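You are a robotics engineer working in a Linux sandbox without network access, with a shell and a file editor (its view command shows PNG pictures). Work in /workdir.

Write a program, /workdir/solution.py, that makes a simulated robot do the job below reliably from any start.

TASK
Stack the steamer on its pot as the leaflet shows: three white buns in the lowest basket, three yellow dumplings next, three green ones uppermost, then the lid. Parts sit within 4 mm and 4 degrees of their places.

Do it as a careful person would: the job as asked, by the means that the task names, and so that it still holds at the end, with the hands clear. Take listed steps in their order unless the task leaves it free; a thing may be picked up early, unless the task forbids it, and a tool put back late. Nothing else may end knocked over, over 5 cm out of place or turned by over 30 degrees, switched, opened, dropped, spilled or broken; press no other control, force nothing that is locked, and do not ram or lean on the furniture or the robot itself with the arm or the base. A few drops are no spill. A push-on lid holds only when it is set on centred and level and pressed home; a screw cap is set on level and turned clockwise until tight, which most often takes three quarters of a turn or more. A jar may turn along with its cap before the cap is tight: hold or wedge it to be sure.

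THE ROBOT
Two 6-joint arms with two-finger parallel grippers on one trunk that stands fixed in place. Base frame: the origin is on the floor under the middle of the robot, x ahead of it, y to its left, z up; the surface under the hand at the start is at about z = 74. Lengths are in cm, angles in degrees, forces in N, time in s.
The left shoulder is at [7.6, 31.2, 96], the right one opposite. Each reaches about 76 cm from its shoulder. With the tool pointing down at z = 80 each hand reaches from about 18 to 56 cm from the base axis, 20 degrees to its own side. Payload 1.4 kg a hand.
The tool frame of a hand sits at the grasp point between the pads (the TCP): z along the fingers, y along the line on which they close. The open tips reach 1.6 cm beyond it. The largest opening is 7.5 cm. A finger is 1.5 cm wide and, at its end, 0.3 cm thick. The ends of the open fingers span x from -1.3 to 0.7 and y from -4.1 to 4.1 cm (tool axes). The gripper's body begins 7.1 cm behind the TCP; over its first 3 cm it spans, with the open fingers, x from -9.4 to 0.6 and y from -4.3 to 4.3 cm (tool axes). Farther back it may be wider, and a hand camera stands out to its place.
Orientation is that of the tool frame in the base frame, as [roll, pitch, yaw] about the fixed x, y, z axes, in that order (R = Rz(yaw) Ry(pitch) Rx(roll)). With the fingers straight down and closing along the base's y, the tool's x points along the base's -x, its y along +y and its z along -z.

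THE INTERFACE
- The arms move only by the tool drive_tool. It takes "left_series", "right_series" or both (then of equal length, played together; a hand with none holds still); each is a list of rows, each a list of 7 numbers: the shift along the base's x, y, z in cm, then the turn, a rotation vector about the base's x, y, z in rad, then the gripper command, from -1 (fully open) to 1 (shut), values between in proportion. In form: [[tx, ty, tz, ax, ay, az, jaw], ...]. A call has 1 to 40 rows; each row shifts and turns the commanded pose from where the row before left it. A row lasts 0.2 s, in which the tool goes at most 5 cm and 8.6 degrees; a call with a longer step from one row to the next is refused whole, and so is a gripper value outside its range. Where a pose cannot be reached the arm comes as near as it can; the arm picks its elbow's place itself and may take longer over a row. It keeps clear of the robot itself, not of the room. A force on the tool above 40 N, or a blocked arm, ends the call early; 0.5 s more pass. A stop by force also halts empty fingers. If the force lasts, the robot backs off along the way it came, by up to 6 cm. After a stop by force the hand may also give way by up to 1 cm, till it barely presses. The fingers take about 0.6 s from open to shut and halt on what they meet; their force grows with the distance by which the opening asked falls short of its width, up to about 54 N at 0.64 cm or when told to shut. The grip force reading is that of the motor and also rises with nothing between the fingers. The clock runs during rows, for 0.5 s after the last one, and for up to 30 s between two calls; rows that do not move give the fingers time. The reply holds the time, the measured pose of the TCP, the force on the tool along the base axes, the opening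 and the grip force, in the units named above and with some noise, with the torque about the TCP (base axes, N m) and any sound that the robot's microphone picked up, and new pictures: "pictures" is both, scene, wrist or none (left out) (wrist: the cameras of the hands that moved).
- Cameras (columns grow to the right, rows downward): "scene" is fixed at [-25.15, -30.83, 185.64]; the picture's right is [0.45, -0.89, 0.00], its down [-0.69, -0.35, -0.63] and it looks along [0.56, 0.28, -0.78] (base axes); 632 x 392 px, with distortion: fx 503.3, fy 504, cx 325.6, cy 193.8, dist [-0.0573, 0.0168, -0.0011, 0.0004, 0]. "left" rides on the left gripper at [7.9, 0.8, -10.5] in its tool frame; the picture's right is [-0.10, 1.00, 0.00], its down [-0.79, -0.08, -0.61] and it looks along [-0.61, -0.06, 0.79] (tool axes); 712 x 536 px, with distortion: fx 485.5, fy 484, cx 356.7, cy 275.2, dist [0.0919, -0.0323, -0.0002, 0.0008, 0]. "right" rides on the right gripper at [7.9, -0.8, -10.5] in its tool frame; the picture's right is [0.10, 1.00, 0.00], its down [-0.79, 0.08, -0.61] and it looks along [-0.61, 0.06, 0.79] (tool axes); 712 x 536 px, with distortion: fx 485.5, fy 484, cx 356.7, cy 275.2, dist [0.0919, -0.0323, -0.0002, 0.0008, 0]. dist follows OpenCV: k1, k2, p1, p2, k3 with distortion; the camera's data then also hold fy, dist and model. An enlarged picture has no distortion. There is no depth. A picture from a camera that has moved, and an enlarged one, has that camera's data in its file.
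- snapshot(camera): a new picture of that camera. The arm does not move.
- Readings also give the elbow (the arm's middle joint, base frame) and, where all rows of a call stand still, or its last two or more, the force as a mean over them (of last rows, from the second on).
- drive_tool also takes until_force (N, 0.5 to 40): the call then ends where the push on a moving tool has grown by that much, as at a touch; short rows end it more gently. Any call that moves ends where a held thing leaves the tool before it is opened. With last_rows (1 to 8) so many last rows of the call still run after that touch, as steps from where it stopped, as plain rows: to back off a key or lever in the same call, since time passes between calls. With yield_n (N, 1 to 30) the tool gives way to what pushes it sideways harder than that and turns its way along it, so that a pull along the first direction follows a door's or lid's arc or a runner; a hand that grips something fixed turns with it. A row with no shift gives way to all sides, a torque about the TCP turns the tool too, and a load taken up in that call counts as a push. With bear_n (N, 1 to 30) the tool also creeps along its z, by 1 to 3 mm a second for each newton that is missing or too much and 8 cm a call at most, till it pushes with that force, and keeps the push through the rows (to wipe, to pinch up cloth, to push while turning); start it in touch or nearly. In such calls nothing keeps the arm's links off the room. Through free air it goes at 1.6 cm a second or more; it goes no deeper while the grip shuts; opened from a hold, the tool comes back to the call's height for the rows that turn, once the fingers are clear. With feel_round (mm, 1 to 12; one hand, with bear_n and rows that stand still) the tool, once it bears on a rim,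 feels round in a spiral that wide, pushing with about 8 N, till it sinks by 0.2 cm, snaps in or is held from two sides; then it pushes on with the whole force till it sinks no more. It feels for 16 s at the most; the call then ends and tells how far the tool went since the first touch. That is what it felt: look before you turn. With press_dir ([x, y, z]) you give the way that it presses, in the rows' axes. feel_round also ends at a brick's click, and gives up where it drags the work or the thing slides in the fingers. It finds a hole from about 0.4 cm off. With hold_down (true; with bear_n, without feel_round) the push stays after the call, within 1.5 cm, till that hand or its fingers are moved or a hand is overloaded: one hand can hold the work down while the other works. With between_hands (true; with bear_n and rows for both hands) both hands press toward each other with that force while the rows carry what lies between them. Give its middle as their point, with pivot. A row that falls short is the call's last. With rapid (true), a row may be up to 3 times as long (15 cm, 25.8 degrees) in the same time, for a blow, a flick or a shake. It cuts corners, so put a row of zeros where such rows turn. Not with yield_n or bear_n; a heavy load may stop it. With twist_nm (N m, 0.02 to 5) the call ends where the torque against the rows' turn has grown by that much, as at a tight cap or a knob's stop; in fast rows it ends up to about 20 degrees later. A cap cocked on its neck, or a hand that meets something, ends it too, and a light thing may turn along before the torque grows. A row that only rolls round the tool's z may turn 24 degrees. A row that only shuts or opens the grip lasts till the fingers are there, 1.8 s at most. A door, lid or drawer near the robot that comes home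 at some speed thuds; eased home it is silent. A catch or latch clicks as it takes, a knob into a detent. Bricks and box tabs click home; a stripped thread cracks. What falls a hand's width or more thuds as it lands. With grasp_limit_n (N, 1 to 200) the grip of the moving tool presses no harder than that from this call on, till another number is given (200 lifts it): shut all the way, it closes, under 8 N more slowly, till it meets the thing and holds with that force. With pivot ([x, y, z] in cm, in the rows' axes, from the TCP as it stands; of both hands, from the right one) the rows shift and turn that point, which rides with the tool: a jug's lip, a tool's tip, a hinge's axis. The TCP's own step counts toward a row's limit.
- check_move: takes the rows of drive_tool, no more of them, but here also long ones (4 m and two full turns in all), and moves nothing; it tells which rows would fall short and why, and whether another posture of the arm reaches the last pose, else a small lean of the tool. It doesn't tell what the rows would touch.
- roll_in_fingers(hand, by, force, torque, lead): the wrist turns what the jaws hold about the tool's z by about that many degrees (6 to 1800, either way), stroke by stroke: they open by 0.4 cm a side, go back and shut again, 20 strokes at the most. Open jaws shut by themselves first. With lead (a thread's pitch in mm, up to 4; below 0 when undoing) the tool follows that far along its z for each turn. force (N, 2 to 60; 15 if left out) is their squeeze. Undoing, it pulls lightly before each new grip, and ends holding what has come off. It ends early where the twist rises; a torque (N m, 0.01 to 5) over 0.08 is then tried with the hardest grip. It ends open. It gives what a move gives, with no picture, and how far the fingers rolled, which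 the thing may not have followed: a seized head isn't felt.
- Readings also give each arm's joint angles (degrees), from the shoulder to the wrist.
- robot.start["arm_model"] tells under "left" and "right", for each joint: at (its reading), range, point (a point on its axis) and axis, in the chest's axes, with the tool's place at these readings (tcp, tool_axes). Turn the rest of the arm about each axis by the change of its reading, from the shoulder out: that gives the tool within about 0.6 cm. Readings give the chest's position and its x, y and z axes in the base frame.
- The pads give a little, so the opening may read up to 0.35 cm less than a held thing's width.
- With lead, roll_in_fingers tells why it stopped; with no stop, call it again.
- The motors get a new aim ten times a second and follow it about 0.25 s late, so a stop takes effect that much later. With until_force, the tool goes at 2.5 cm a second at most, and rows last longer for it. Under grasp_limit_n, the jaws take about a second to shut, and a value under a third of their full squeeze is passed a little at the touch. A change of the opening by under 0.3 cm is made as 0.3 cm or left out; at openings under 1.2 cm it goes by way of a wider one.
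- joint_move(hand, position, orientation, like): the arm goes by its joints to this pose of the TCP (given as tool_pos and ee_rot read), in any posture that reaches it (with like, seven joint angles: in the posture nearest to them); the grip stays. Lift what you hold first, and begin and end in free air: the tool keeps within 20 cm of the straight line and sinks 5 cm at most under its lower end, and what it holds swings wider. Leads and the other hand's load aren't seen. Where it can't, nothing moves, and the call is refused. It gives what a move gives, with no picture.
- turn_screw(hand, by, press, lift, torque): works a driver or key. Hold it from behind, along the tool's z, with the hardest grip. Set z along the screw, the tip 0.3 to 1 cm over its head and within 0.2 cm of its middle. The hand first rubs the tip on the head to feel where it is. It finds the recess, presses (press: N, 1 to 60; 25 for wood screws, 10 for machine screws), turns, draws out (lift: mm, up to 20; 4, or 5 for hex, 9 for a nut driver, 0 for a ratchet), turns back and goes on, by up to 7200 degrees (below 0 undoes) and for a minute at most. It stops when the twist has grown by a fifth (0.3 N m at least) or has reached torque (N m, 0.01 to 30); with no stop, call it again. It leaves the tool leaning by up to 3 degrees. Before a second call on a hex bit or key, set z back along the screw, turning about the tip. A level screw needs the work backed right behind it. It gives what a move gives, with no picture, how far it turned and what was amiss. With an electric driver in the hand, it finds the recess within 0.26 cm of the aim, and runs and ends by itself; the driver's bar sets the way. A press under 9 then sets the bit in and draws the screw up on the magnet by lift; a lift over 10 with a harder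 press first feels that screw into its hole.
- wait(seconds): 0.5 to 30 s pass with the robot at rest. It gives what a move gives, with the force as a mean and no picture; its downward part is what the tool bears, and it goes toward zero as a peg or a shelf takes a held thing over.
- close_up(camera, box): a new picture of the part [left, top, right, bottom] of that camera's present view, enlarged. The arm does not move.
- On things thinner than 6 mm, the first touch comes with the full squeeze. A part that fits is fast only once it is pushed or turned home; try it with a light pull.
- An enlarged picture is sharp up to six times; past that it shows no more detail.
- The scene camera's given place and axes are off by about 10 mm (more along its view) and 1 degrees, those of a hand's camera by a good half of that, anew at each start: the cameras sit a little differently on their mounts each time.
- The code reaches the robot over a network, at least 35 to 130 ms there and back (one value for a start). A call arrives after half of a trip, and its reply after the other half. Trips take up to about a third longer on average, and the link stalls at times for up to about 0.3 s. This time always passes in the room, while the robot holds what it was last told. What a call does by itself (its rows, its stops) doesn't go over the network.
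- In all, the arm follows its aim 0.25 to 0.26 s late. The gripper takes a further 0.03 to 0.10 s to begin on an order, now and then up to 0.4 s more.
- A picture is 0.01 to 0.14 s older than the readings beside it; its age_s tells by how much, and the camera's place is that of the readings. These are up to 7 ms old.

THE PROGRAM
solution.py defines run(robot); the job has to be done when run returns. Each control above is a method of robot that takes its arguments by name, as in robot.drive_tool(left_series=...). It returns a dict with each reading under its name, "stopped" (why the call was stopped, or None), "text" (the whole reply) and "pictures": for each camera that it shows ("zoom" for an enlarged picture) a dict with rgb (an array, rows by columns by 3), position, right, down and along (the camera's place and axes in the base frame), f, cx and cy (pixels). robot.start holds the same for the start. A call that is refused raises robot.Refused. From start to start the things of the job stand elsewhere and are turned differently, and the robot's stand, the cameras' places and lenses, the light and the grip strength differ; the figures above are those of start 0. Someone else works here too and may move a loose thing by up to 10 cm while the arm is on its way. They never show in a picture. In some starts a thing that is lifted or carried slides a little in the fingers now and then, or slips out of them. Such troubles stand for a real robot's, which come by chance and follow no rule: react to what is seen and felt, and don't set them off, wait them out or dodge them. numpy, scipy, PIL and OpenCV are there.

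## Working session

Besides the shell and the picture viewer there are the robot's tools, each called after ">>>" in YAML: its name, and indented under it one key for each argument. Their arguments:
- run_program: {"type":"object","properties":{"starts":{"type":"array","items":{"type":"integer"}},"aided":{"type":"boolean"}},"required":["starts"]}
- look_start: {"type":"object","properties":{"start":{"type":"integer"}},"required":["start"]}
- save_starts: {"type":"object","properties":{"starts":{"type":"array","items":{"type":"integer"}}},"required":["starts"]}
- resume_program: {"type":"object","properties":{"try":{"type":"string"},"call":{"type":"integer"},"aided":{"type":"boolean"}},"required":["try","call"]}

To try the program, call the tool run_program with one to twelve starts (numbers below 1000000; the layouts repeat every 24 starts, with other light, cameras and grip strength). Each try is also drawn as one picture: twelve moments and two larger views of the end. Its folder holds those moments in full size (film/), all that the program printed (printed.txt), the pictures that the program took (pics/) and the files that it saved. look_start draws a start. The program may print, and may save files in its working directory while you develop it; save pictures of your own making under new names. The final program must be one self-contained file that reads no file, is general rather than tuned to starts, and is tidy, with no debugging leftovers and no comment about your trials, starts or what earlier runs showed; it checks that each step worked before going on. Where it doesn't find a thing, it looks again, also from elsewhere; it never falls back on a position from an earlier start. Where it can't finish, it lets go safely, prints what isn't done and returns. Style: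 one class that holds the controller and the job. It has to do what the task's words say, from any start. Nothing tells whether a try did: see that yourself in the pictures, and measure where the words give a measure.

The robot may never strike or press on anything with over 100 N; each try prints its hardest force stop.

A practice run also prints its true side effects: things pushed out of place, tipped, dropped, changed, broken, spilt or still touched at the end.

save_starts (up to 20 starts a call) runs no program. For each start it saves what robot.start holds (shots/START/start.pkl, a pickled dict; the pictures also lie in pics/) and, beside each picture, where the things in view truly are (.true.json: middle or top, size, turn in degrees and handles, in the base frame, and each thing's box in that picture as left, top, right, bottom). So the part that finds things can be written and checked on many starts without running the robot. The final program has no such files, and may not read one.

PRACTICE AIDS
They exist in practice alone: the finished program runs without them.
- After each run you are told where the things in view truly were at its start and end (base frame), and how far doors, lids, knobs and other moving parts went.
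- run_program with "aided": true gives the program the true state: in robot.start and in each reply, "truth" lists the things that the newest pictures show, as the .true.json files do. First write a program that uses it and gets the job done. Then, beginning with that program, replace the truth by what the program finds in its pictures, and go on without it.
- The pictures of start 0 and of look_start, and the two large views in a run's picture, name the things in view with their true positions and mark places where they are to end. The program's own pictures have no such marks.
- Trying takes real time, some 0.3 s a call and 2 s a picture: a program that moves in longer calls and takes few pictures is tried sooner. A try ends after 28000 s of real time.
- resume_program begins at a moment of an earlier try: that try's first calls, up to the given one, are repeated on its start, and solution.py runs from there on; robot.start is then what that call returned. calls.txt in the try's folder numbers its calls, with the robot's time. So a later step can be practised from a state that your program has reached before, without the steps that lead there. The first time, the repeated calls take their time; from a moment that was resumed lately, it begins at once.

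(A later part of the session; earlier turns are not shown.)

```bash
cd /workdir/dev; python slips.py 029 | cut -c1-140; echo; python slips.py 031 | cut -c1-140
```

```text
1 basket call 56 +1 moved 3.6 shift [-0.07 -0.34  0.36] w 0.66>0.66 z 80.6 tilt 3
1 bun call 179 +3 moved 3.3 shift [-0.04  0.07  0.06] w 4.44>4.07 z 80.2 tilt 3
1 bun call 190 +14 moved 0.7 shift [-0.08  0.36  0.06] w 4.07>4.07 z 84.0 tilt 2
1 bun call 192 +16 moved 0.4 shift [ 0.06 -0.41  0.02] w 4.07>4.07 z 84.0 tilt 2
1 basket call 270 +3 moved 20.8 shift [ 0.13 -0.87  0.84] w 0.62>0.59 z 91.3 tilt 7
1 basket call 279 +12 moved 0.6 shift [-0.14 -0.4   0.17] w 0.59>0.59 z 88.3 tilt 3
1 basket call 284 +17 moved 2.1 shift [ 0.31 -0.13  0.33] w 0.59>0.59 z 89.1 tilt 4
1 basket call 287 +20 moved 0.6 shift [-0.03  0.39 -0.32] w 0.59>0.59 z 89.1 tilt 3
1 shumai call 358 +10 moved 0.9 shift [ 0.03 -0.44 -0.09] w 2.93>2.93 z 92.8 tilt 6
1 shumai call 383 +3 moved 3.3 shift [1.46 0.18 3.03] w 3.32>0.97 z 76.8 tilt 0
1 shumai call 384 +4 moved 0.0 shift [ 0.01  0.02 -0.01] w 0.97>0.00 z 76.8 tilt 0
1 basket call 456 +8 moved 1.2 shift [ 0.24 -0.33 -0.29] w 0.42>0.42 z 96.1 tilt 3
1 green call 499 +10 moved 1.1 shift [-0.03 -0.43 -0.17] w 3.48>3.48 z 97.9 tilt 6
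1 green call 500 +11 moved 4.9 shift [0.03 0.46 0.17] w 3.48>3.48 z 92.9 tilt 1
1 green call 504 +15 moved 0.3 shift [ 0.06 -0.44 -0.01] w 3.48>3.48 z 92.1 tilt 0
1 green call 527 +3 moved 3.3 shift [0.2  0.3  0.32] w 3.63>3.63 z 79.7 tilt 3
1 green call 536 +12 moved 0.2 shift [-0.13 -0.45 -0.13] w 3.63>3.63 z 98.1 tilt 8
14 basket call 57 +1 moved 3.3 shift [0.14 0.47 0.1 ] w 0.55>0.55 z 80.1 tilt 3
14 basket call 64 +8 moved 0.4 shift [ 0.18 -0.33 -0.21] w 0.55>0.55 z 86.5 tilt 4
14 basket call 66 +10 moved 0.5 shift [-0.19  0.36  0.2 ] w 0.55>0.55 z 86.4 tilt 4
14 basket call 70 +14 moved 0.5 shift [ 0.25 -0.26 -0.16] w 0.55>0.55 z 83.2 tilt 2
14 bun call 117 +12 moved 0.8 shift [ 0.01 -0.35  0.25] w 3.85>3.85 z 83.3 tilt 1
14 bun call 153 +10 moved 0.4 shift [-0.03 -0.39 -0.11] w 3.88>3.88 z 88.4 tilt 6
14 bun call 156 +13 moved 0.4 shift [-0.14  0.43 -0.05] w 3.88>3.88 z 84.0 tilt 4
14 bun call 189 +13 moved 0.6 shift [ 0.18 -0.39  0.04] w 4.10>4.10 z 84.2 tilt 1
14 bun call 190 +14 moved 0.4 shift [-0.21  0.38 -0.02] w 4.10>4.10 z 84.3 tilt 1
14 bun call 233 +5 moved 0.8 shift [-0.38  0.07 -0.13] w 4.10>4.10 z 88.7 tilt 5
14 bun call 238 +10 moved 0.6 shift [ 0.11 -0.38  0.05] w 4.10>4.10 z 88.6 tilt 5
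14 basket call 282 +8 moved 0.7 shift [ 0.23 -0.31 -0.14] w 0.55>0.55 z 90.7 tilt 4
14 basket call 286 +12 moved 0.7 shift [0.01 0.26 0.32] w 0.55>0.55 z 89.2 tilt 2
14 shumai call 323 +10 moved 0.7 shift [ 0.13 -0.46 -0.03] w 2.95>2.95 z 93.1 tilt 8
14 shumai call 351 +5 moved 19.4 shift [ 0.31  0.65 -0.51] w 2.95>2.95 z 94.1 tilt 6
14 shumai call 357 +11 moved 0.3 shift [ 0.17 -0.4  -0.04] w 2.95>2.95 z 93.0 tilt 5
14 shumai call 359 +13 moved 0.5 shift [0.12 0.4  0.15] w 2.95>2.95 z 87.6 tilt 1
14 shumai call 363 +17 moved 0.4 shift [ 0.05 -0.42 -0.02] w 2.95>2.95 z 87.7 tilt 1
14 green call 480 +10 moved 0.6 shift [-0.14 -0.36 -0.19] w 3.25>3.25 z 98.0 tilt 5
14 green call 558 +16 moved 0.5 shift [-0.16  0.38 -0.06] w 3.40>3.40 z 93.4 tilt 3
14 green call 560 +18 moved 0.7 shift [ 0.08 -0.38 -0.  ] w 3.40>3.40 z 93.3 tilt 3
2 bun call 115 +13 moved 0.6 shift [-0.05 -0.48  0.28] w 4.03>4.03 z 83.5 tilt 2
2 bun call 146 +11 moved 0.5 shift [ 0.06 -0.29 -0.26] w 3.93>3.93 z 88.7 tilt 4
2 shumai call 271 +11 moved 0.9 shift [ 0.01 -0.41  0.01] w 3.00>3.00 z 92.5 tilt 5
2 shumai call 297 +5 moved 11.1 shift [-0.02  0.41  0.51] w 3.04>3.04 z 90.7 tilt 3
2 shumai call 335 +11 moved 1.1 shift [-0.28  0.26 -0.15] w 3.02>3.02 z 92.8 tilt 11
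2 green call 416 +10 moved 1.1 shift [-0.06 -0.36 -0.13] w 3.37>3.37 z 98.0 tilt 5
20 bun call 114 +10 moved 0.8 shift [ 0.   -0.47 -0.08] w 4.09>4.09 z 87.8 tilt 5
20 bun call 144 +5 moved 15.5 shift [0.27 0.65 0.89] w 3.92>3.92 z 91.2 tilt 7
20 bun call 150 +11 moved 0.3 shift [ 0.17 -0.27 -0.2 ] w 3.92>3.92 z 88.2 tilt 3
20 bun call 154 +15 moved 0.5 shift [-0.17  0.3   0.19] w 3.92>3.92 z 83.4 tilt 1
20 bun call 184 +10 moved 0.4 shift [-0.09  0.32  0.17] w 4.17>4.17 z 88.5 tilt 7
20 bun call 187 +13 moved 0.5 shift [ 0.27 -0.35  0.03] w 4.17>4.17 z 83.5 tilt 4
20 basket call 230 +12 moved 0.5 shift [ 0.23 -0.26 -0.1 ] w 0.59>0.59 z 88.5 tilt 2
20 basket call 231 +13 moved 0.5 shift [-0.11  0.45  0.18] w 0.59>0.59 z 88.2 tilt 2
20 shumai call 271 +10 moved 0.8 shift [ 0.   -0.38 -0.04] w 2.94>2.94 z 92.5 tilt 7
20 shumai call 273 +12 moved 0.5 shift [ 0.09  0.41 -0.02] w 2.94>2.94 z 87.9 tilt 2
20 shumai call 300 +10 moved 1.5 shift [-0.07 -0.34 -0.32] w 2.97>2.97 z 92.3 tilt 3
20 shumai call 302 +12 moved 0.7 shift [-0.1   0.28  0.3 ] w 2.97>2.97 z 88.3 tilt 1
20 shumai call 303 +13 moved 0.6 shift [ 0.16 -0.34 -0.23] w 2.97>2.97 z 88.2 tilt 1
20 shumai call 304 +14 moved 0.5 shift [-0.18  0.36  0.22] w 2.97>2.97 z 88.4 tilt 1
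20 shumai call 333 +6 moved 7.6 shift [0.03 0.5  0.22] w 3.08>3.08 z 93.3 tilt 10
20 shumai call 338 +11 moved 0.6 shift [-0.25  0.38 -0.09] w 3.08>3.08 z 93.2 tilt 10
20 shumai call 340 +13 moved 0.4 shift [ 0.17 -0.35  0.07] w 3.08>3.08 z 87.9 tilt 7
20 basket call 378 +8 moved 0.7 shift [ 0.17 -0.27 -0.28] w 0.56>0.56 z 96.0 tilt 3
20 green call 422 +10 moved 1.1 shift [-0.2  -0.28 -0.18] w 3.33>3.33 z 97.7 tilt 9
20 green call 425 +13 moved 0.5 shift [0.2  0.45 0.07] w 3.33>3.33 z 92.7 tilt 3
21 basket call 67 +8 moved 0.8 shift [ 0.11 -0.26 -0.3 ] w 0.65>0.65 z 86.7 tilt 3
21 bun call 189 +13 moved 1.2 shift [ 0.2  -0.33  0.07] w 3.88>3.88 z 84.9 tilt 2
21 basket call 231 +13 moved 0.6 shift [ 0.4  -0.24 -0.13] w 0.58>0.58 z 88.9 tilt 0
21 shumai call 274 +12 moved 0.8 shift [0.22 0.38 0.02] w 3.09>3.09 z 87.9 tilt 0
21 shumai call 275 +13 moved 0.4 shift [-0.01 -0.44  0.02] w 3.09>3.09 z 88.0 tilt 1
21 shumai call 356 +20 moved 0.5 shift [ 0.21 -0.35  0.07] w 3.16>3.16 z 87.2 tilt 9
21 basket call 451 +8 moved 1.5 shift [-0.37  0.34  0.05] w 0.54>0.54 z 95.3 tilt 6
21 basket call 456 +13 moved 0.6 shift [ 0.17 -0.37 -0.11] w 0.54>0.54 z 93.5 tilt 3
21 green call 505 +12 moved 0.6 shift [-0.01 -0.33  0.17] w 3.47>3.47 z 93.2 tilt 1
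21 green call 506 +13 moved 0.7 shift [ 0.09  0.35 -0.11] w 3.47>3.47 z 93.7 tilt 2
21 green call 508 +15 moved 0.4 shift [-0.11 -0.37  0.11] w 3.47>3.47 z 93.7 tilt 2
21 green call 584 +14 moved 0.5 shift [ 0.13 -0.36  0.07] w 3.37>3.37 z 94.4 tilt 2
22 bun call 146 +12 moved 0.8 shift [ 0.18 -0.37 -0.03] w 4.06>4.06 z 88.3 tilt 6
22 bun call 150 +16 moved 0.6 shift [-0.1   0.47  0.03] w 4.06>4.06 z 83.1 tilt 2
22 shumai call 266 +10 moved 1.2 shift [-0.09 -0.33 -0.24] w 2.97>2.97 z 93.0 tilt 6
22 shumai call 294 +7 moved 20.9 shift [ 0.64  0.58 -0.19] w 2.94>2.94 z 93.0 tilt 5
22 shumai call 326 +3 moved 3.6 shift [ 0.69 -0.    0.88] w 3.33>2.91 z 79.3 tilt 6
22 shumai call 332 +9 moved 0.6 shift [-0.34  0.06 -0.48] w 2.94>2.94 z 76.8 tilt 1
22 basket call 396 +3 moved 18.5 shift [16.69  6.78 15.36] w 0.53>0.00 z 76.9 tilt 0
22 basket call 436 +16 moved 0.8 shift [-0.02  0.4   0.1 ] w 0.62>0.62 z 94.4 tilt 3
22 basket call 444 +24 moved 0.9 shift [0.45 0.08 0.27] w 0.56>0.56 z 92.8 tilt 3
22 basket call 447 +27 moved 1.0 shift [-0.28 -0.33 -0.2 ] w 0.56>0.56 z 92.4 tilt 2
22 green call 500 +12 moved 0.3 shift [-0.15  0.29  0.18] w 3.25>3.25 z 92.6 tilt 6
22 green call 541 +16 moved 0.6 shift [ 0.01 -0.46 -0.13] w 3.50>3.50 z 93.3 tilt 5
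22 green call 545 +20 moved 0.3 shift [0.   0.37 0.14] w 3.50>3.50 z 92.6 tilt 5
23 basket call 56 +1 moved 3.5 shift [0.19 0.29 0.27] w 0.62>0.62 z 80.3 tilt 3
23 bun call 121 +14 moved 0.5 shift [-0.17 -0.38  0.21] w 4.06>4.06 z 83.3 tilt 2
23 bun call 122 +15 moved 0.5 shift [ 0.15  0.36 -0.12] w 4.06>4.06 z 83.4 tilt 2
23 bun call 123 +16 moved 0.6 shift [-0.22 -0.39  0.08] w 4.06>4.06 z 83.2 tilt 1
23 bun call 124 +17 moved 0.5 shift [ 0.22  0.41 -0.19] w 4.06>4.06 z 83.4 tilt 2
23 bun call 164 +15 moved 0.7 shift [-0.14  0.52  0.07] w 4.03>4.03 z 83.1 tilt 3
23 shumai call 292 +12 moved 0.6 shift [0.05 0.37 0.04] w 3.09>3.09 z 88.1 tilt 1
23 shumai call 318 +3 moved 3.7 shift [ 0.24 -0.24  0.35] w 2.99>2.99 z 80.1 tilt 3
23 shumai call 322 +7 moved 21.5 shift [ 2.01  1.15 -0.85] w 2.99>2.99 z 92.8 tilt 5
23 shumai call 330 +15 moved 0.5 shift [ 0.14 -0.35 -0.03] w 2.99>2.99 z 88.0 tilt 1
23 basket call 395 +3 moved 31.9 shift [ 1.1  -1.09  0.14] w 0.55>0.55 z 96.4 tilt 4
23 green call 443 +10 moved 0.8 shift [-0.12 -0.39 -0.16] w 3.59>3.59 z 98.2 tilt 5
23 green call 480 +12 moved 1.1 shift [-0.36  0.01 -0.23] w 3.43>3.43 z 98.2 tilt 9
23 green call 483 +15 moved 0.6 shift [ 0.24 -0.38 -0.11] w 3.43>3.43 z 93.2 tilt 6
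23 green call 484 +16 moved 0.6 shift [-0.1   0.49  0.26] w 3.43>3.43 z 93.2 tilt 6
23 green call 485 +17 moved 0.5 shift [ 0.21 -0.43 -0.16] w 3.43>3.43 z 93.2 tilt 6
23 green call 514 +5 moved 18.7 shift [-0.1  -0.59 -0.86] w 3.56>3.56 z 99.1 tilt 8
23 green call 520 +11 moved 0.1 shift [-0.02  0.35  0.12] w 3.56>3.56 z 99.0 tilt 8
23 lid call 554 +3 moved 43.2 shift [ 0.58 -1.04  1.02] w 2.29>2.29 z 101.1 tilt 3
23 lid call 567 +16 moved 0.8 shift [ 0.05  0.49 -0.02] w 2.29>2.29 z 99.5 tilt 3
3 basket call 67 +9 moved 2.6 shift [-0.2   0.21  0.32] w 0.59>0.59 z 83.8 tilt 1
3 basket call 71 +13 moved 0.5 shift [ 0.18 -0.19 -0.3 ] w 0.59>0.59 z 84.1 tilt 3
3 basket call 72 +14 moved 0.5 shift [-0.16  0.26  0.25] w 0.59>0.59 z 84.3 tilt 4
3 bun call 115 +12 moved 0.8 shift [ 0.05 -0.45  0.03] w 4.06>4.06 z 83.6 tilt 1
3 shumai call 277 +13 moved 0.5 shift [ 0.04 -0.39  0.11] w 2.98>2.98 z 88.3 tilt 2
3 shumai call 336 +5 moved 8.8 shift [-0.29 -0.92 -0.73] w 3.01>3.01 z 88.1 tilt 6
3 shumai call 345 +14 moved 0.5 shift [-0.07  0.37 -0.04] w 3.01>3.01 z 88.1 tilt 12
3 green call 419 +5 moved 31.7 shift [-0.67 -0.01 -1.12] w 3.25>3.25 z 102.2 tilt 8
3 green call 466 +14 moved 0.4 shift [-0.03  0.31  0.2 ] w 3.38>3.38 z 94.1 tilt 2
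3 lid call 545 +15 moved 0.5 shift [-0.03  0.41 -0.07] w 2.29>2.29 z 98.4 tilt 2
3 lid call 547 +17 moved 0.4 shift [ 0.04 -0.35 -0.09] w 2.29>2.29 z 98.7 tilt 3
4 bun call 118 +19 moved 0.5 shift [-0.2  -0.35  0.15] w 3.65>3.65 z 82.2 tilt 0
4 bun call 150 +10 moved 0.2 shift [-0.06 -0.36 -0.01] w 4.05>4.05 z 88.5 tilt 11
4 bun call 152 +12 moved 0.9 shift [0.21 0.5  0.05] w 4.05>4.05 z 83.6 tilt 7
4 bun call 153 +13 moved 0.6 shift [-0.16 -0.55  0.05] w 4.05>4.05 z 83.6 tilt 7
4 basket call 240 +14 moved 0.5 shift [-0.19  0.33  0.25] w 0.61>0.61 z 89.3 tilt 3
4 basket call 378 +8 moved 0.4 shift [-0.17  0.36  0.11] w 0.59>0.59 z 96.4 tilt 7
4 basket call 382 +12 moved 0.6 shift [ 0.14 -0.34 -0.09] w 0.59>0.59 z 93.7 tilt 3
4 green call 438 +10 moved 1.2 shift [-0.07 -0.41 -0.04] w 3.25>3.25 z 97.6 tilt 3
4 green call 445 +17 moved 0.5 shift [0.1  0.39 0.04] w 3.25>3.25 z 92.8 tilt 1
4 lid call 549 +9 moved 0.9 shift [-0.11  0.4   0.06] w 2.26>2.26 z 101.0 tilt 3
5 bun call 189 +5 moved 17.1 shift [-0.8   0.48 -0.25] w 4.12>4.12 z 89.6 tilt 6
5 basket call 285 +8 moved 0.5 shift [ 0.17 -0.31 -0.08] w 0.63>0.63 z 91.0 tilt 5
5 shumai call 381 +17 moved 0.7 shift [-0.09  0.42  0.21] w 2.94>2.94 z 88.3 tilt 5
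5 green call 606 +3 moved 3.5 shift [0.34 0.23 0.3 ] w 3.70>3.23 z 79.9 tilt 7
5 green call 618 +15 moved 0.5 shift [0.2  0.37 0.1 ] w 3.23>3.23 z 93.9 tilt 3
5 lid call 700 +13 moved 0.4 shift [-0.04 -0.4   0.09] w 2.28>2.28 z 98.9 tilt 1
7 basket call 61 +3 moved 38.0 shift [-0.56  1.49 -0.22] w 0.56>0.56 z 86.8 tilt 5
7 basket call 66 +8 moved 0.6 shift [-0.25 -0.29 -0.16] w 0.56>0.56 z 86.4 tilt 5
7 basket call 70 +12 moved 0.6 shift [0.16 0.42 0.06] w 0.56>0.56 z 83.8 tilt 2
7 basket call 107 +1 moved 3.9 shift [-0.04 -0.42  0.45] w 0.49>0.49 z 86.0 tilt 4
7 basket call 117 +11 moved 0.4 shift [ 0.36  0.19 -0.1 ] w 0.49>0.49 z 84.1 tilt 3
7 bun call 157 +5 moved 23.5 shift [ 0.07  0.97 -0.28] w 4.03>4.03 z 88.7 tilt 6
7 bun call 162 +10 moved 1.0 shift [-0.01 -0.41 -0.05] w 4.03>4.03 z 87.8 tilt 5
7 bun call 164 +12 moved 0.9 shift [0.21 0.33 0.02] w 4.03>4.03 z 83.0 tilt 1
7 bun call 165 +13 moved 0.5 shift [-0.04 -0.4  -0.01] w 4.03>4.03 z 82.9 tilt 1
7 bun call 196 +10 moved 5.5 shift [-0.23 -0.34 -0.42] w 3.99>3.99 z 83.4 tilt 6
7 bun call 203 +17 moved 0.6 shift [ 0.05 -0.35 -0.22] w 3.99>3.99 z 82.5 tilt 5
7 bun call 239 +5 moved 18.3 shift [-0.7   1.33  0.46] w 3.86>3.86 z 88.6 tilt 11
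7 bun call 246 +12 moved 0.7 shift [ 0.3  -0.31  0.16] w 3.86>3.86 z 83.1 tilt 7
7 basket call 281 +1 moved 3.5 shift [0.39 0.25 0.41] w 0.59>0.59 z 81.7 tilt 17
7 basket call 288 +8 moved 3.0 shift [-0.18 -0.37 -0.34] w 0.59>0.59 z 88.3 tilt 1
7 shumai call 358 +5 moved 19.4 shift [-0.93  0.49  0.65] w 2.94>2.94 z 93.2 tilt 4
7 shumai call 388 +5 moved 11.5 shift [-0.01  1.87  0.95] w 3.14>3.07 z 88.9 tilt 5
7 green call 506 +7 moved 30.9 shift [ 1.38 -0.24 -0.28] w 3.53>3.53 z 98.7 tilt 6
7 green call 541 +12 moved 0.4 shift [0.05 0.38 0.07] w 3.40>3.40 z 77.1 tilt 1
7 green call 624 +3 moved 3.6 shift [ 3.23 -0.03  1.7 ] w 3.43>2.15 z 76.8 tilt 0
7 green call 625 +4 moved 0.0 shift [ 0.02 -0.04 -0.02] w 2.15>0.86 z 76.8 tilt 0
7 green call 685 +7 moved 26.3 shift [ 0.96  0.17 -0.02] w 3.56>2.74 z 98.3 tilt 21
7 green call 689 +11 moved 0.6 shift [-0.06  0.43 -0.05] w 2.81>2.81 z 77.1 tilt 12
7 green call 746 +3 moved 3.4 shift [0.29 0.37 0.17] w 3.04>3.04 z 79.9 tilt 3
7 green call 775 +3 moved 3.8 shift [0.4  0.2  0.06] w 3.14>3.14 z 80.2 tilt 3
9 basket call 117 +11 moved 2.5 shift [-0.07 -0.21 -0.4 ] w 0.59>0.59 z 83.4 tilt 5
9 bun call 184 +12 moved 0.9 shift [ 0.09  0.39 -0.01] w 4.01>4.01 z 82.1 tilt 0
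9 bun call 185 +13 moved 0.8 shift [ 0.08 -0.36  0.09] w 4.01>4.01 z 82.5 tilt 1
9 bun call 218 +12 moved 0.5 shift [ 0.12 -0.42  0.02] w 4.05>4.05 z 83.7 tilt 2
9 bun call 306 +14 moved 0.5 shift [-0.11  0.36  0.02] w 4.03>4.03 z 83.6 tilt 2
9 basket call 348 +8 moved 0.6 shift [ 0.1  -0.33 -0.13] w 0.61>0.61 z 90.9 tilt 3
9 green call 586 +12 moved 0.8 shift [ 0.06 -0.42  0.19] w 3.42>3.42 z 93.4 tilt 2
9 green call 587 +13 moved 0.4 shift [ 0.08  0.38 -0.15] w 3.42>3.42 z 93.3 tilt 2
9 green call 616 +10 moved 1.2 shift [ 0.02 -0.36 -0.26] w 3.32>3.32 z 98.1 tilt 6
9 green call 618 +12 moved 0.4 shift [0.05 0.29 0.21] w 3.32>3.32 z 93.7 tilt 7
9 green call 650 +15 moved 0.6 shift [-0.16  0.48 -0.07] w 3.55>3.55 z 93.9 tilt 6
9 green call 651 +16 moved 0.4 shift [ 0.1  -0.45  0.03] w 3.55>3.55 z 94.0 tilt 6

26 basket call 73 +15 moved 0.4 shift [-0.25  0.23  0.23] w 0.63>0.63 z 84.3 tilt 3
26 bun call 173 +5 moved 17.6 shift [0.71 0.52 0.02] w 4.07>3.80 z 89.0 tilt 8
26 basket call 225 +10 moved 0.9 shift [ 0.25 -0.29 -0.19] w 0.53>0.53 z 91.2 tilt 3
26 basket call 230 +15 moved 0.4 shift [ 0.11 -0.35 -0.25] w 0.53>0.53 z 89.1 tilt 2
26 shumai call 269 +12 moved 0.6 shift [ 0.26 -0.35 -0.01] w 3.02>3.02 z 87.9 tilt 1
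26 shumai call 317 +3 moved 3.4 shift [-0.01  0.04  0.29] w 3.19>2.88 z 80.0 tilt 2
26 shumai call 327 +13 moved 0.6 shift [-0.27  0.29 -0.11] w 2.88>2.88 z 93.0 tilt 11
26 green call 508 +12 moved 0.4 shift [ 0.2  -0.39  0.01] w 3.55>3.55 z 93.5 tilt 1
29 basket call 55 +1 moved 3.5 shift [0.2  0.4  0.24] w 0.60>0.60 z 80.5 tilt 4
29 bun call 114 +13 moved 0.9 shift [ 0.18 -0.41 -0.03] w 3.69>3.69 z 83.7 tilt 2
29 bun call 151 +19 moved 0.4 shift [-0.01  0.29  0.35] w 4.14>4.14 z 82.5 tilt 2
29 bun call 153 +21 moved 0.4 shift [ 0.09 -0.35 -0.29] w 4.14>4.14 z 82.6 tilt 3
29 basket call 219 +8 moved 0.3 shift [ 0.17 -0.24 -0.23] w 0.60>0.60 z 90.8 tilt 3
29 shumai call 326 +11 moved 1.0 shift [-0.25  0.32 -0.11] w 3.21>3.21 z 92.9 tilt 9
29 basket call 362 +9 moved 2.6 shift [-0.09  0.33 -0.34] w 0.66>0.66 z 93.7 tilt 1
30 basket call 55 +1 moved 3.3 shift [0.23 0.4  0.3 ] w 0.65>0.65 z 79.9 tilt 2
30 bun call 138 +12 moved 0.4 shift [ 0.23 -0.33 -0.03] w 3.78>3.78 z 83.5 tilt 1
30 bun call 169 +12 moved 0.6 shift [ 0.25 -0.29  0.  ] w 4.13>4.13 z 83.6 tilt 2
30 basket call 202 +1 moved 3.7 shift [-0.08  0.37  0.23] w 0.62>0.62 z 82.3 tilt 18
30 basket call 211 +10 moved 0.3 shift [ 0.19 -0.16 -0.29] w 0.62>0.62 z 91.2 tilt 4
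30 shumai call 284 +10 moved 1.3 shift [-0.14 -0.53 -0.07] w 3.19>3.19 z 92.3 tilt 4
30 green call 442 +3 moved 3.5 shift [ 0.3  -0.24  0.24] w 3.32>3.32 z 79.9 tilt 3
30 lid call 531 +13 moved 0.4 shift [0.07 0.41 0.23] w 2.27>2.27 z 97.8 tilt 1
31 basket call 59 +1 moved 3.7 shift [0.3  0.04 0.46] w 0.55>0.55 z 80.5 tilt 4
31 basket call 61 +3 moved 37.6 shift [-1.57  0.86  0.75] w 0.55>0.53 z 86.5 tilt 8
31 bun call 107 +3 moved 3.7 shift [ 0.3  -0.31  0.2 ] w 4.03>4.03 z 80.2 tilt 3
31 bun call 109 +5 moved 23.9 shift [-0.1   1.32 -0.07] w 4.03>4.03 z 89.1 tilt 7
31 bun call 116 +12 moved 0.4 shift [ 0.25 -0.35 -0.04] w 4.03>4.03 z 83.1 tilt 1
31 bun call 136 +3 moved 3.4 shift [ 0.36 -0.46  0.46] w 3.82>3.67 z 79.6 tilt 9
31 bun call 138 +5 moved 17.2 shift [-0.56  1.32  0.42] w 3.67>3.70 z 92.1 tilt 7
31 bun call 144 +11 moved 5.4 shift [-0.3  -0.14 -0.49] w 3.70>3.70 z 83.2 tilt 5
31 bun call 147 +14 moved 0.5 shift [-0.22  0.44  0.16] w 3.70>3.70 z 82.9 tilt 4
31 bun call 169 +5 moved 20.9 shift [ 1.58  0.06 -0.29] w 3.98>3.96 z 88.7 tilt 10
31 bun call 178 +14 moved 0.4 shift [ 0.28 -0.33  0.08] w 3.96>3.96 z 82.2 tilt 5
31 bun call 179 +15 moved 0.4 shift [-0.11  0.36  0.01] w 3.96>3.96 z 82.2 tilt 5
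31 basket call 229 +11 moved 2.3 shift [-0.26 -0.34 -0.24] w 0.60>0.60 z 88.4 tilt 1
31 basket call 235 +17 moved 0.4 shift [-0.08  0.42  0.19] w 0.60>0.60 z 88.2 tilt 2
31 basket call 237 +19 moved 0.5 shift [ 0.07 -0.46 -0.17] w 0.60>0.60 z 88.2 tilt 2
31 shumai call 270 +3 moved 3.6 shift [0.08 0.23 0.44] w 3.00>3.00 z 80.1 tilt 3
31 shumai call 272 +5 moved 32.2 shift [1.63 0.97 0.39] w 3.00>3.00 z 94.6 tilt 4
31 shumai call 278 +11 moved 1.0 shift [-0.29 -0.47 -0.28] w 3.00>3.00 z 93.1 tilt 5
31 shumai call 310 +15 moved 0.2 shift [-0.06  0.24  0.28] w 3.05>3.05 z 87.1 tilt 0
31 shumai call 333 +5 moved 20.7 shift [-0.08  1.55  0.79] w 3.00>3.00 z 93.8 tilt 8
31 shumai call 334 +6 moved 7.2 shift [-0.26  0.5   0.32] w 3.00>3.00 z 92.7 tilt 6
31 shumai call 339 +11 moved 0.8 shift [0.   0.45 0.16] w 3.00>3.00 z 92.9 tilt 7
31 basket call 383 +10 moved 0.5 shift [ 0.1   0.4  -0.14] w 0.55>0.55 z 96.3 tilt 2
31 basket call 387 +14 moved 0.7 shift [-0.15 -0.43  0.25] w 0.55>0.55 z 94.3 tilt 2
31 basket call 388 +15 moved 0.3 shift [ 0.2   0.39 -0.19] w 0.55>0.55 z 94.2 tilt 2
31 green call 427 +10 moved 1.4 shift [-0.43  0.06 -0.07] w 3.55>3.55 z 97.9 tilt 7
31 green call 430 +13 moved 0.6 shift [ 0.08 -0.44 -0.03] w 3.55>3.55 z 92.9 tilt 2
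31 green call 454 +5 moved 26.9 shift [ 1.75  0.23 -0.14] w 3.43>3.43 z 98.5 tilt 6
31 green call 486 +10 moved 6.0 shift [-0.44  0.33 -0.24] w 3.48>3.48 z 92.9 tilt 4
31 green call 489 +13 moved 0.4 shift [ 0.01 -0.42 -0.12] w 3.48>3.48 z 93.4 tilt 4
31 green call 494 +18 moved 0.6 shift [-0.29  0.1  -0.22] w 3.48>3.48 z 93.1 tilt 3
31 lid call 523 +1 moved 3.5 shift [-0.16 -0.25  0.33] w 2.30>2.30 z 80.2 tilt 3
31 lid call 525 +3 moved 31.4 shift [0.43 1.56 1.07] w 2.30>2.30 z 101.9 tilt 9
31 lid call 534 +12 moved 0.3 shift [ 0.26  0.31 -0.03] w 2.28>2.28 z 98.8 tilt 2
31 lid call 536 +14 moved 1.4 shift [-0.03 -0.4   0.07] w 2.28>2.28 z 99.7 tilt 3
31 lid call 538 +16 moved 0.6 shift [ 0.21  0.36 -0.09] w 2.28>2.28 z 99.6 tilt 2
31 lid call 547 +25 moved 0.9 shift [-0.06  0.46 -0.07] w 2.28>2.28 z 99.9 tilt 2
31 lid call 549 +27 moved 0.7 shift [-0.13 -0.42  0.15] w 2.28>2.28 z 99.9 tilt 2
31 lid call 557 +35 moved 0.5 shift [-0.09  0.6  -0.06] w 2.28>2.28 z 98.3 tilt 1
31 lid call 622 +34 moved 1.3 shift [ 0.31 -0.03  0.27] w 2.30>2.30 z 98.6 tilt 2
31 lid call 662 +3 moved 1.1 shift [-0.17  0.57  0.01] w 2.30>2.30 z 102.2 tilt 4
31 lid call 677 +18 moved 1.4 shift [0.36 0.32 0.15] w 2.30>2.30 z 98.8 tilt 2
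31 lid call 708 +49 moved 0.4 shift [-0.02 -0.37  0.03] w 2.30>2.30 z 98.8 tilt 1
31 lid call 742 +3 moved 0.9 shift [-0.18  0.58  0.01] w 2.28>2.28 z 101.3 tilt 4
32 bun call 110 +16 moved 0.5 shift [ 0.   -0.46  0.06] w 3.72>3.72 z 88.3 tilt 5
32 bun call 112 +18 moved 0.6 shift [0.11 0.43 0.03] w 3.72>3.72 z 83.4 tilt 1
32 bun call 144 +11 moved 0.2 shift [ 0.14 -0.56 -0.  ] w 4.06>4.06 z 88.4 tilt 11
32 bun call 150 +17 moved 0.7 shift [0.12 0.49 0.02] w 4.06>4.06 z 83.6 tilt 7
32 shumai call 269 +12 moved 0.7 shift [ 0.17 -0.37  0.02] w 3.11>3.11 z 88.0 tilt 1
32 shumai call 325 +5 moved 8.3 shift [ 0.25 -0.45  0.18] w 3.22>2.66 z 86.8 tilt 5
32 shumai call 333 +13 moved 0.5 shift [-0.04  0.35  0.08] w 2.66>2.66 z 87.3 tilt 10
32 shumai call 380 +10 moved 1.3 shift [-0.29  0.29 -0.13] w 2.91>2.91 z 92.3 tilt 5
32 basket call 427 +14 moved 0.3 shift [-0.06 -0.35  0.14] w 0.56>0.56 z 93.8 tilt 2
32 green call 546 +24 moved 0.4 shift [ 0.15 -0.41 -0.06] w 3.33>3.33 z 94.3 tilt 5
33 basket call 73 +14 moved 0.5 shift [-0.23  0.19  0.25] w 0.52>0.52 z 83.9 tilt 2
33 basket call 210 +1 moved 3.2 shift [0.   0.28 0.59] w 0.63>0.59 z 81.7 tilt 18
33 basket call 219 +10 moved 0.3 shift [ 0.04 -0.3  -0.2 ] w 0.59>0.59 z 91.0 tilt 7
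33 basket call 225 +16 moved 0.5 shift [-0.02  0.32  0.28] w 0.59>0.59 z 88.9 tilt 2
33 basket call 354 +10 moved 0.4 shift [ 0.09  0.37 -0.06] w 0.63>0.63 z 96.2 tilt 3
33 basket call 358 +14 moved 0.4 shift [ 0.09 -0.38  0.16] w 0.63>0.63 z 93.7 tilt 1
33 basket call 361 +17 moved 0.6 shift [ 0.19  0.43 -0.2 ] w 0.63>0.63 z 93.7 tilt 1
33 green call 432 +11 moved 0.5 shift [0.   0.31 0.29] w 3.33>3.33 z 93.0 tilt 10
33 green call 433 +12 moved 0.4 shift [ 0.06 -0.32 -0.29] w 3.33>3.33 z 93.0 tilt 9
33 green call 460 +6 moved 1.1 shift [ 0.16 -0.41  0.15] w 3.48>3.48 z 98.9 tilt 7
33 green call 470 +16 moved 0.5 shift [-0.1   0.36 -0.03] w 3.48>3.48 z 92.8 tilt 4
34 basket call 57 +1 moved 3.5 shift [0.19 0.33 0.21] w 0.52>0.52 z 80.5 tilt 5
34 bun call 148 +11 moved 5.1 shift [ 0.07 -0.49  0.03] w 3.85>3.85 z 83.0 tilt 1
34 basket call 214 +1 moved 3.6 shift [0.18 0.42 0.29] w 0.55>0.55 z 82.9 tilt 26
34 shumai call 268 +12 moved 0.5 shift [ 0.07 -0.43 -0.03] w 3.11>3.11 z 88.9 tilt 0
34 shumai call 270 +14 moved 0.5 shift [-0.04  0.45  0.07] w 3.11>3.11 z 88.8 tilt 1
34 shumai call 298 +11 moved 0.8 shift [ 0.28 -0.26 -0.26] w 3.07>3.07 z 87.6 tilt 1
34 shumai call 299 +12 moved 0.4 shift [-0.13  0.23  0.26] w 3.07>3.07 z 87.6 tilt 1
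34 shumai call 320 +3 moved 3.6 shift [ 0.02 -0.03  0.48] w 3.15>2.66 z 80.0 tilt 2
34 basket call 370 +10 moved 0.4 shift [ 0.1   0.36 -0.13] w 0.67>0.67 z 96.4 tilt 3
34 lid call 512 +15 moved 0.4 shift [ 0.05 -0.47  0.14] w 2.26>2.26 z 98.6 tilt 1
34 lid call 513 +16 moved 0.8 shift [ 0.01  0.44 -0.09] w 2.26>2.26 z 99.2 tilt 2
35 basket call 58 +1 moved 3.6 shift [0.43 0.13 0.32] w 0.62>0.62 z 80.0 tilt 3
35 basket call 68 +11 moved 2.7 shift [-0.02 -0.35 -0.3 ] w 0.62>0.62 z 83.7 tilt 1
35 bun call 108 +10 moved 0.3 shift [ 0.07 -0.37 -0.01] w 3.86>3.86 z 88.1 tilt 5
35 bun call 152 +18 moved 0.6 shift [-0.07  0.41  0.03] w 3.86>3.86 z 82.3 tilt 0
35 bun call 175 +5 moved 18.8 shift [0.75 0.64 0.06] w 3.98>3.98 z 88.5 tilt 6
35 bun call 227 +10 moved 0.5 shift [ 0.03 -0.39  0.07] w 4.13>4.13 z 88.2 tilt 5
35 bun call 230 +13 moved 0.6 shift [ 0.05  0.49 -0.03] w 4.13>4.13 z 83.7 tilt 2
35 shumai call 408 +5 moved 0.4 shift [-0.14 -0.36 -0.12] w 3.20>3.20 z 93.5 tilt 6
35 shumai call 415 +12 moved 0.3 shift [0.09 0.37 0.09] w 3.20>3.20 z 88.5 tilt 3
35 green call 532 +15 moved 0.6 shift [0.05 0.28 0.25] w 3.39>3.39 z 92.6 tilt 8
35 green call 561 +12 moved 0.4 shift [ 0.08 -0.4   0.08] w 3.63>3.63 z 93.9 tilt 6
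36 basket call 59 +1 moved 3.9 shift [0.15 0.55 0.31] w 0.62>0.62 z 80.8 tilt 4
36 basket call 61 +3 moved 39.2 shift [-1.63  0.67  0.26] w 0.62>0.62 z 86.5 tilt 5
36 basket call 66 +8 moved 0.6 shift [ 0.31 -0.2  -0.17] w 0.62>0.62 z 86.4 tilt 5
36 basket call 67 +9 moved 2.5 shift [-0.48  0.07 -0.03] w 0.62>0.62 z 83.8 tilt 2
36 bun call 109 +6 moved 15.9 shift [17.93  2.78 -4.19] w 3.89>0.00 z 76.9 tilt 0
36 bun call 156 +15 moved 0.5 shift [-0.1   0.49  0.07] w 3.69>3.69 z 82.7 tilt 1
36 bun call 188 +3 moved 3.3 shift [0.12 0.44 0.26] w 3.89>3.89 z 79.8 tilt 2
36 bun call 190 +5 moved 25.6 shift [-0.63 -0.58  1.23] w 3.89>3.89 z 88.7 tilt 6
36 bun call 197 +12 moved 0.5 shift [-0.05 -0.52  0.14] w 3.89>3.89 z 88.4 tilt 6
36 bun call 200 +15 moved 1.1 shift [0.29 0.5  0.02] w 3.89>3.89 z 83.2 tilt 1
36 bun call 201 +16 moved 1.3 shift [-0.06 -0.47  0.02] w 3.89>3.89 z 82.1 tilt 0
36 bun call 203 +18 moved 1.4 shift [-0.07  0.43 -0.02] w 3.89>3.89 z 83.6 tilt 2
36 bun call 204 +19 moved 0.5 shift [ 0.02 -0.4  -0.04] w 3.89>3.89 z 83.6 tilt 1
36 bun call 228 +3 moved 3.7 shift [0.33 0.19 0.28] w 3.67>3.67 z 78.8 tilt 146
36 bun call 230 +5 moved 35.3 shift [-0.71  1.    0.23] w 3.67>3.67 z 88.9 tilt 147
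36 bun call 295 +5 moved 1.1 shift [-0.27 -0.61  0.1 ] w 3.95>3.95 z 88.8 tilt 6
36 bun call 300 +10 moved 0.4 shift [0.04 0.36 0.01] w 3.95>3.95 z 88.5 tilt 5
36 basket call 343 +1 moved 3.5 shift [0.51 0.25 0.21] w 0.53>0.53 z 81.9 tilt 18
36 basket call 352 +10 moved 0.4 shift [ 0.19 -0.33 -0.13] w 0.53>0.53 z 91.1 tilt 5
36 basket call 353 +11 moved 2.8 shift [-0.41 -0.05 -0.17] w 0.53>0.53 z 88.3 tilt 1
36 basket call 356 +14 moved 0.8 shift [-0.06  0.46  0.4 ] w 0.53>0.53 z 88.6 tilt 2
36 basket call 357 +15 moved 0.6 shift [ 0.25 -0.44 -0.25] w 0.53>0.53 z 88.9 tilt 2
36 shumai call 390 +3 moved 3.7 shift [ 0.22 -0.22  0.38] w 3.17>3.17 z 80.1 tilt 3
36 shumai call 392 +5 moved 34.0 shift [ 1.37  0.99 -0.44] w 3.17>3.17 z 93.3 tilt 6
36 shumai call 425 +3 moved 3.7 shift [0.25 0.19 0.01] w 3.14>2.75 z 80.3 tilt 3
36 shumai call 426 +4 moved 0.1 shift [1.   0.09 0.71] w 2.75>2.28 z 79.0 tilt 5
36 shumai call 433 +11 moved 0.4 shift [ 0.24 -0.29 -0.01] w 2.15>2.15 z 76.8 tilt 1
36 shumai call 436 +14 moved 0.3 shift [-0.26  0.25  0.09] w 2.15>2.15 z 76.8 tilt 1
36 shumai call 455 +3 moved 3.5 shift [ 2.24 -4.18  6.5 ] w 2.25>0.00 z 75.4 tilt 91
37 bun call 135 +10 moved 0.6 shift [ 0.23 -0.41 -0.08] w 4.08>4.08 z 88.6 tilt 4
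37 basket call 227 +14 moved 0.3 shift [-0.13  0.25  0.24] w 0.56>0.56 z 89.2 tilt 2
37 shumai call 295 +12 moved 0.4 shift [-0.11  0.27  0.22] w 3.12>3.12 z 88.1 tilt 1
38 bun call 132 +5 moved 19.4 shift [ 0.47  0.6  -0.72] w 4.05>4.05 z 89.9 tilt 7
38 bun call 140 +13 moved 0.8 shift [ 0.16 -0.33  0.03] w 4.05>4.05 z 83.5 tilt 2
38 basket call 221 +10 moved 0.9 shift [ 0.24 -0.3  -0.12] w 0.51>0.51 z 91.1 tilt 6
38 shumai call 268 +13 moved 0.5 shift [ 0.01 -0.4  -0.02] w 3.13>3.13 z 88.2 tilt 0
38 shumai call 324 +5 moved 21.3 shift [-0.17 -0.76 -0.49] w 3.31>3.31 z 94.1 tilt 10
38 green call 440 +7 moved 23.2 shift [ 0.89  0.3  -0.39] w 3.45>3.45 z 100.1 tilt 9
46 basket call 56 +1 moved 3.4 shift [-0.08  0.38  0.22] w 0.65>0.65 z 80.5 tilt 3
46 bun call 134 +5 moved 17.7 shift [ 0.71  0.4  -0.29] w 4.05>4.05 z 89.1 tilt 7
46 bun call 142 +13 moved 5.2 shift [ 0.01 -0.48 -0.11] w 4.05>4.05 z 82.9 tilt 4
46 basket call 213 +11 moved 2.5 shift [ 0.16 -0.27 -0.28] w 0.63>0.63 z 88.4 tilt 1
46 shumai call 254 +10 moved 0.2 shift [ 0.03 -0.38  0.05] w 3.10>3.10 z 93.0 tilt 5
46 shumai call 314 +5 moved 10.0 shift [-0.21 -0.62 -0.61] w 3.25>3.25 z 88.2 tilt 9
46 green call 421 +5 moved 20.8 shift [-0.78  0.08 -0.73] w 2.93>2.93 z 98.8 tilt 8
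46 green call 432 +16 moved 0.6 shift [0.17 0.41 0.07] w 2.93>2.93 z 94.0 tilt 6
46 green call 434 +18 moved 0.5 shift [0.11 0.34 0.09] w 2.93>2.93 z 94.2 tilt 6
```

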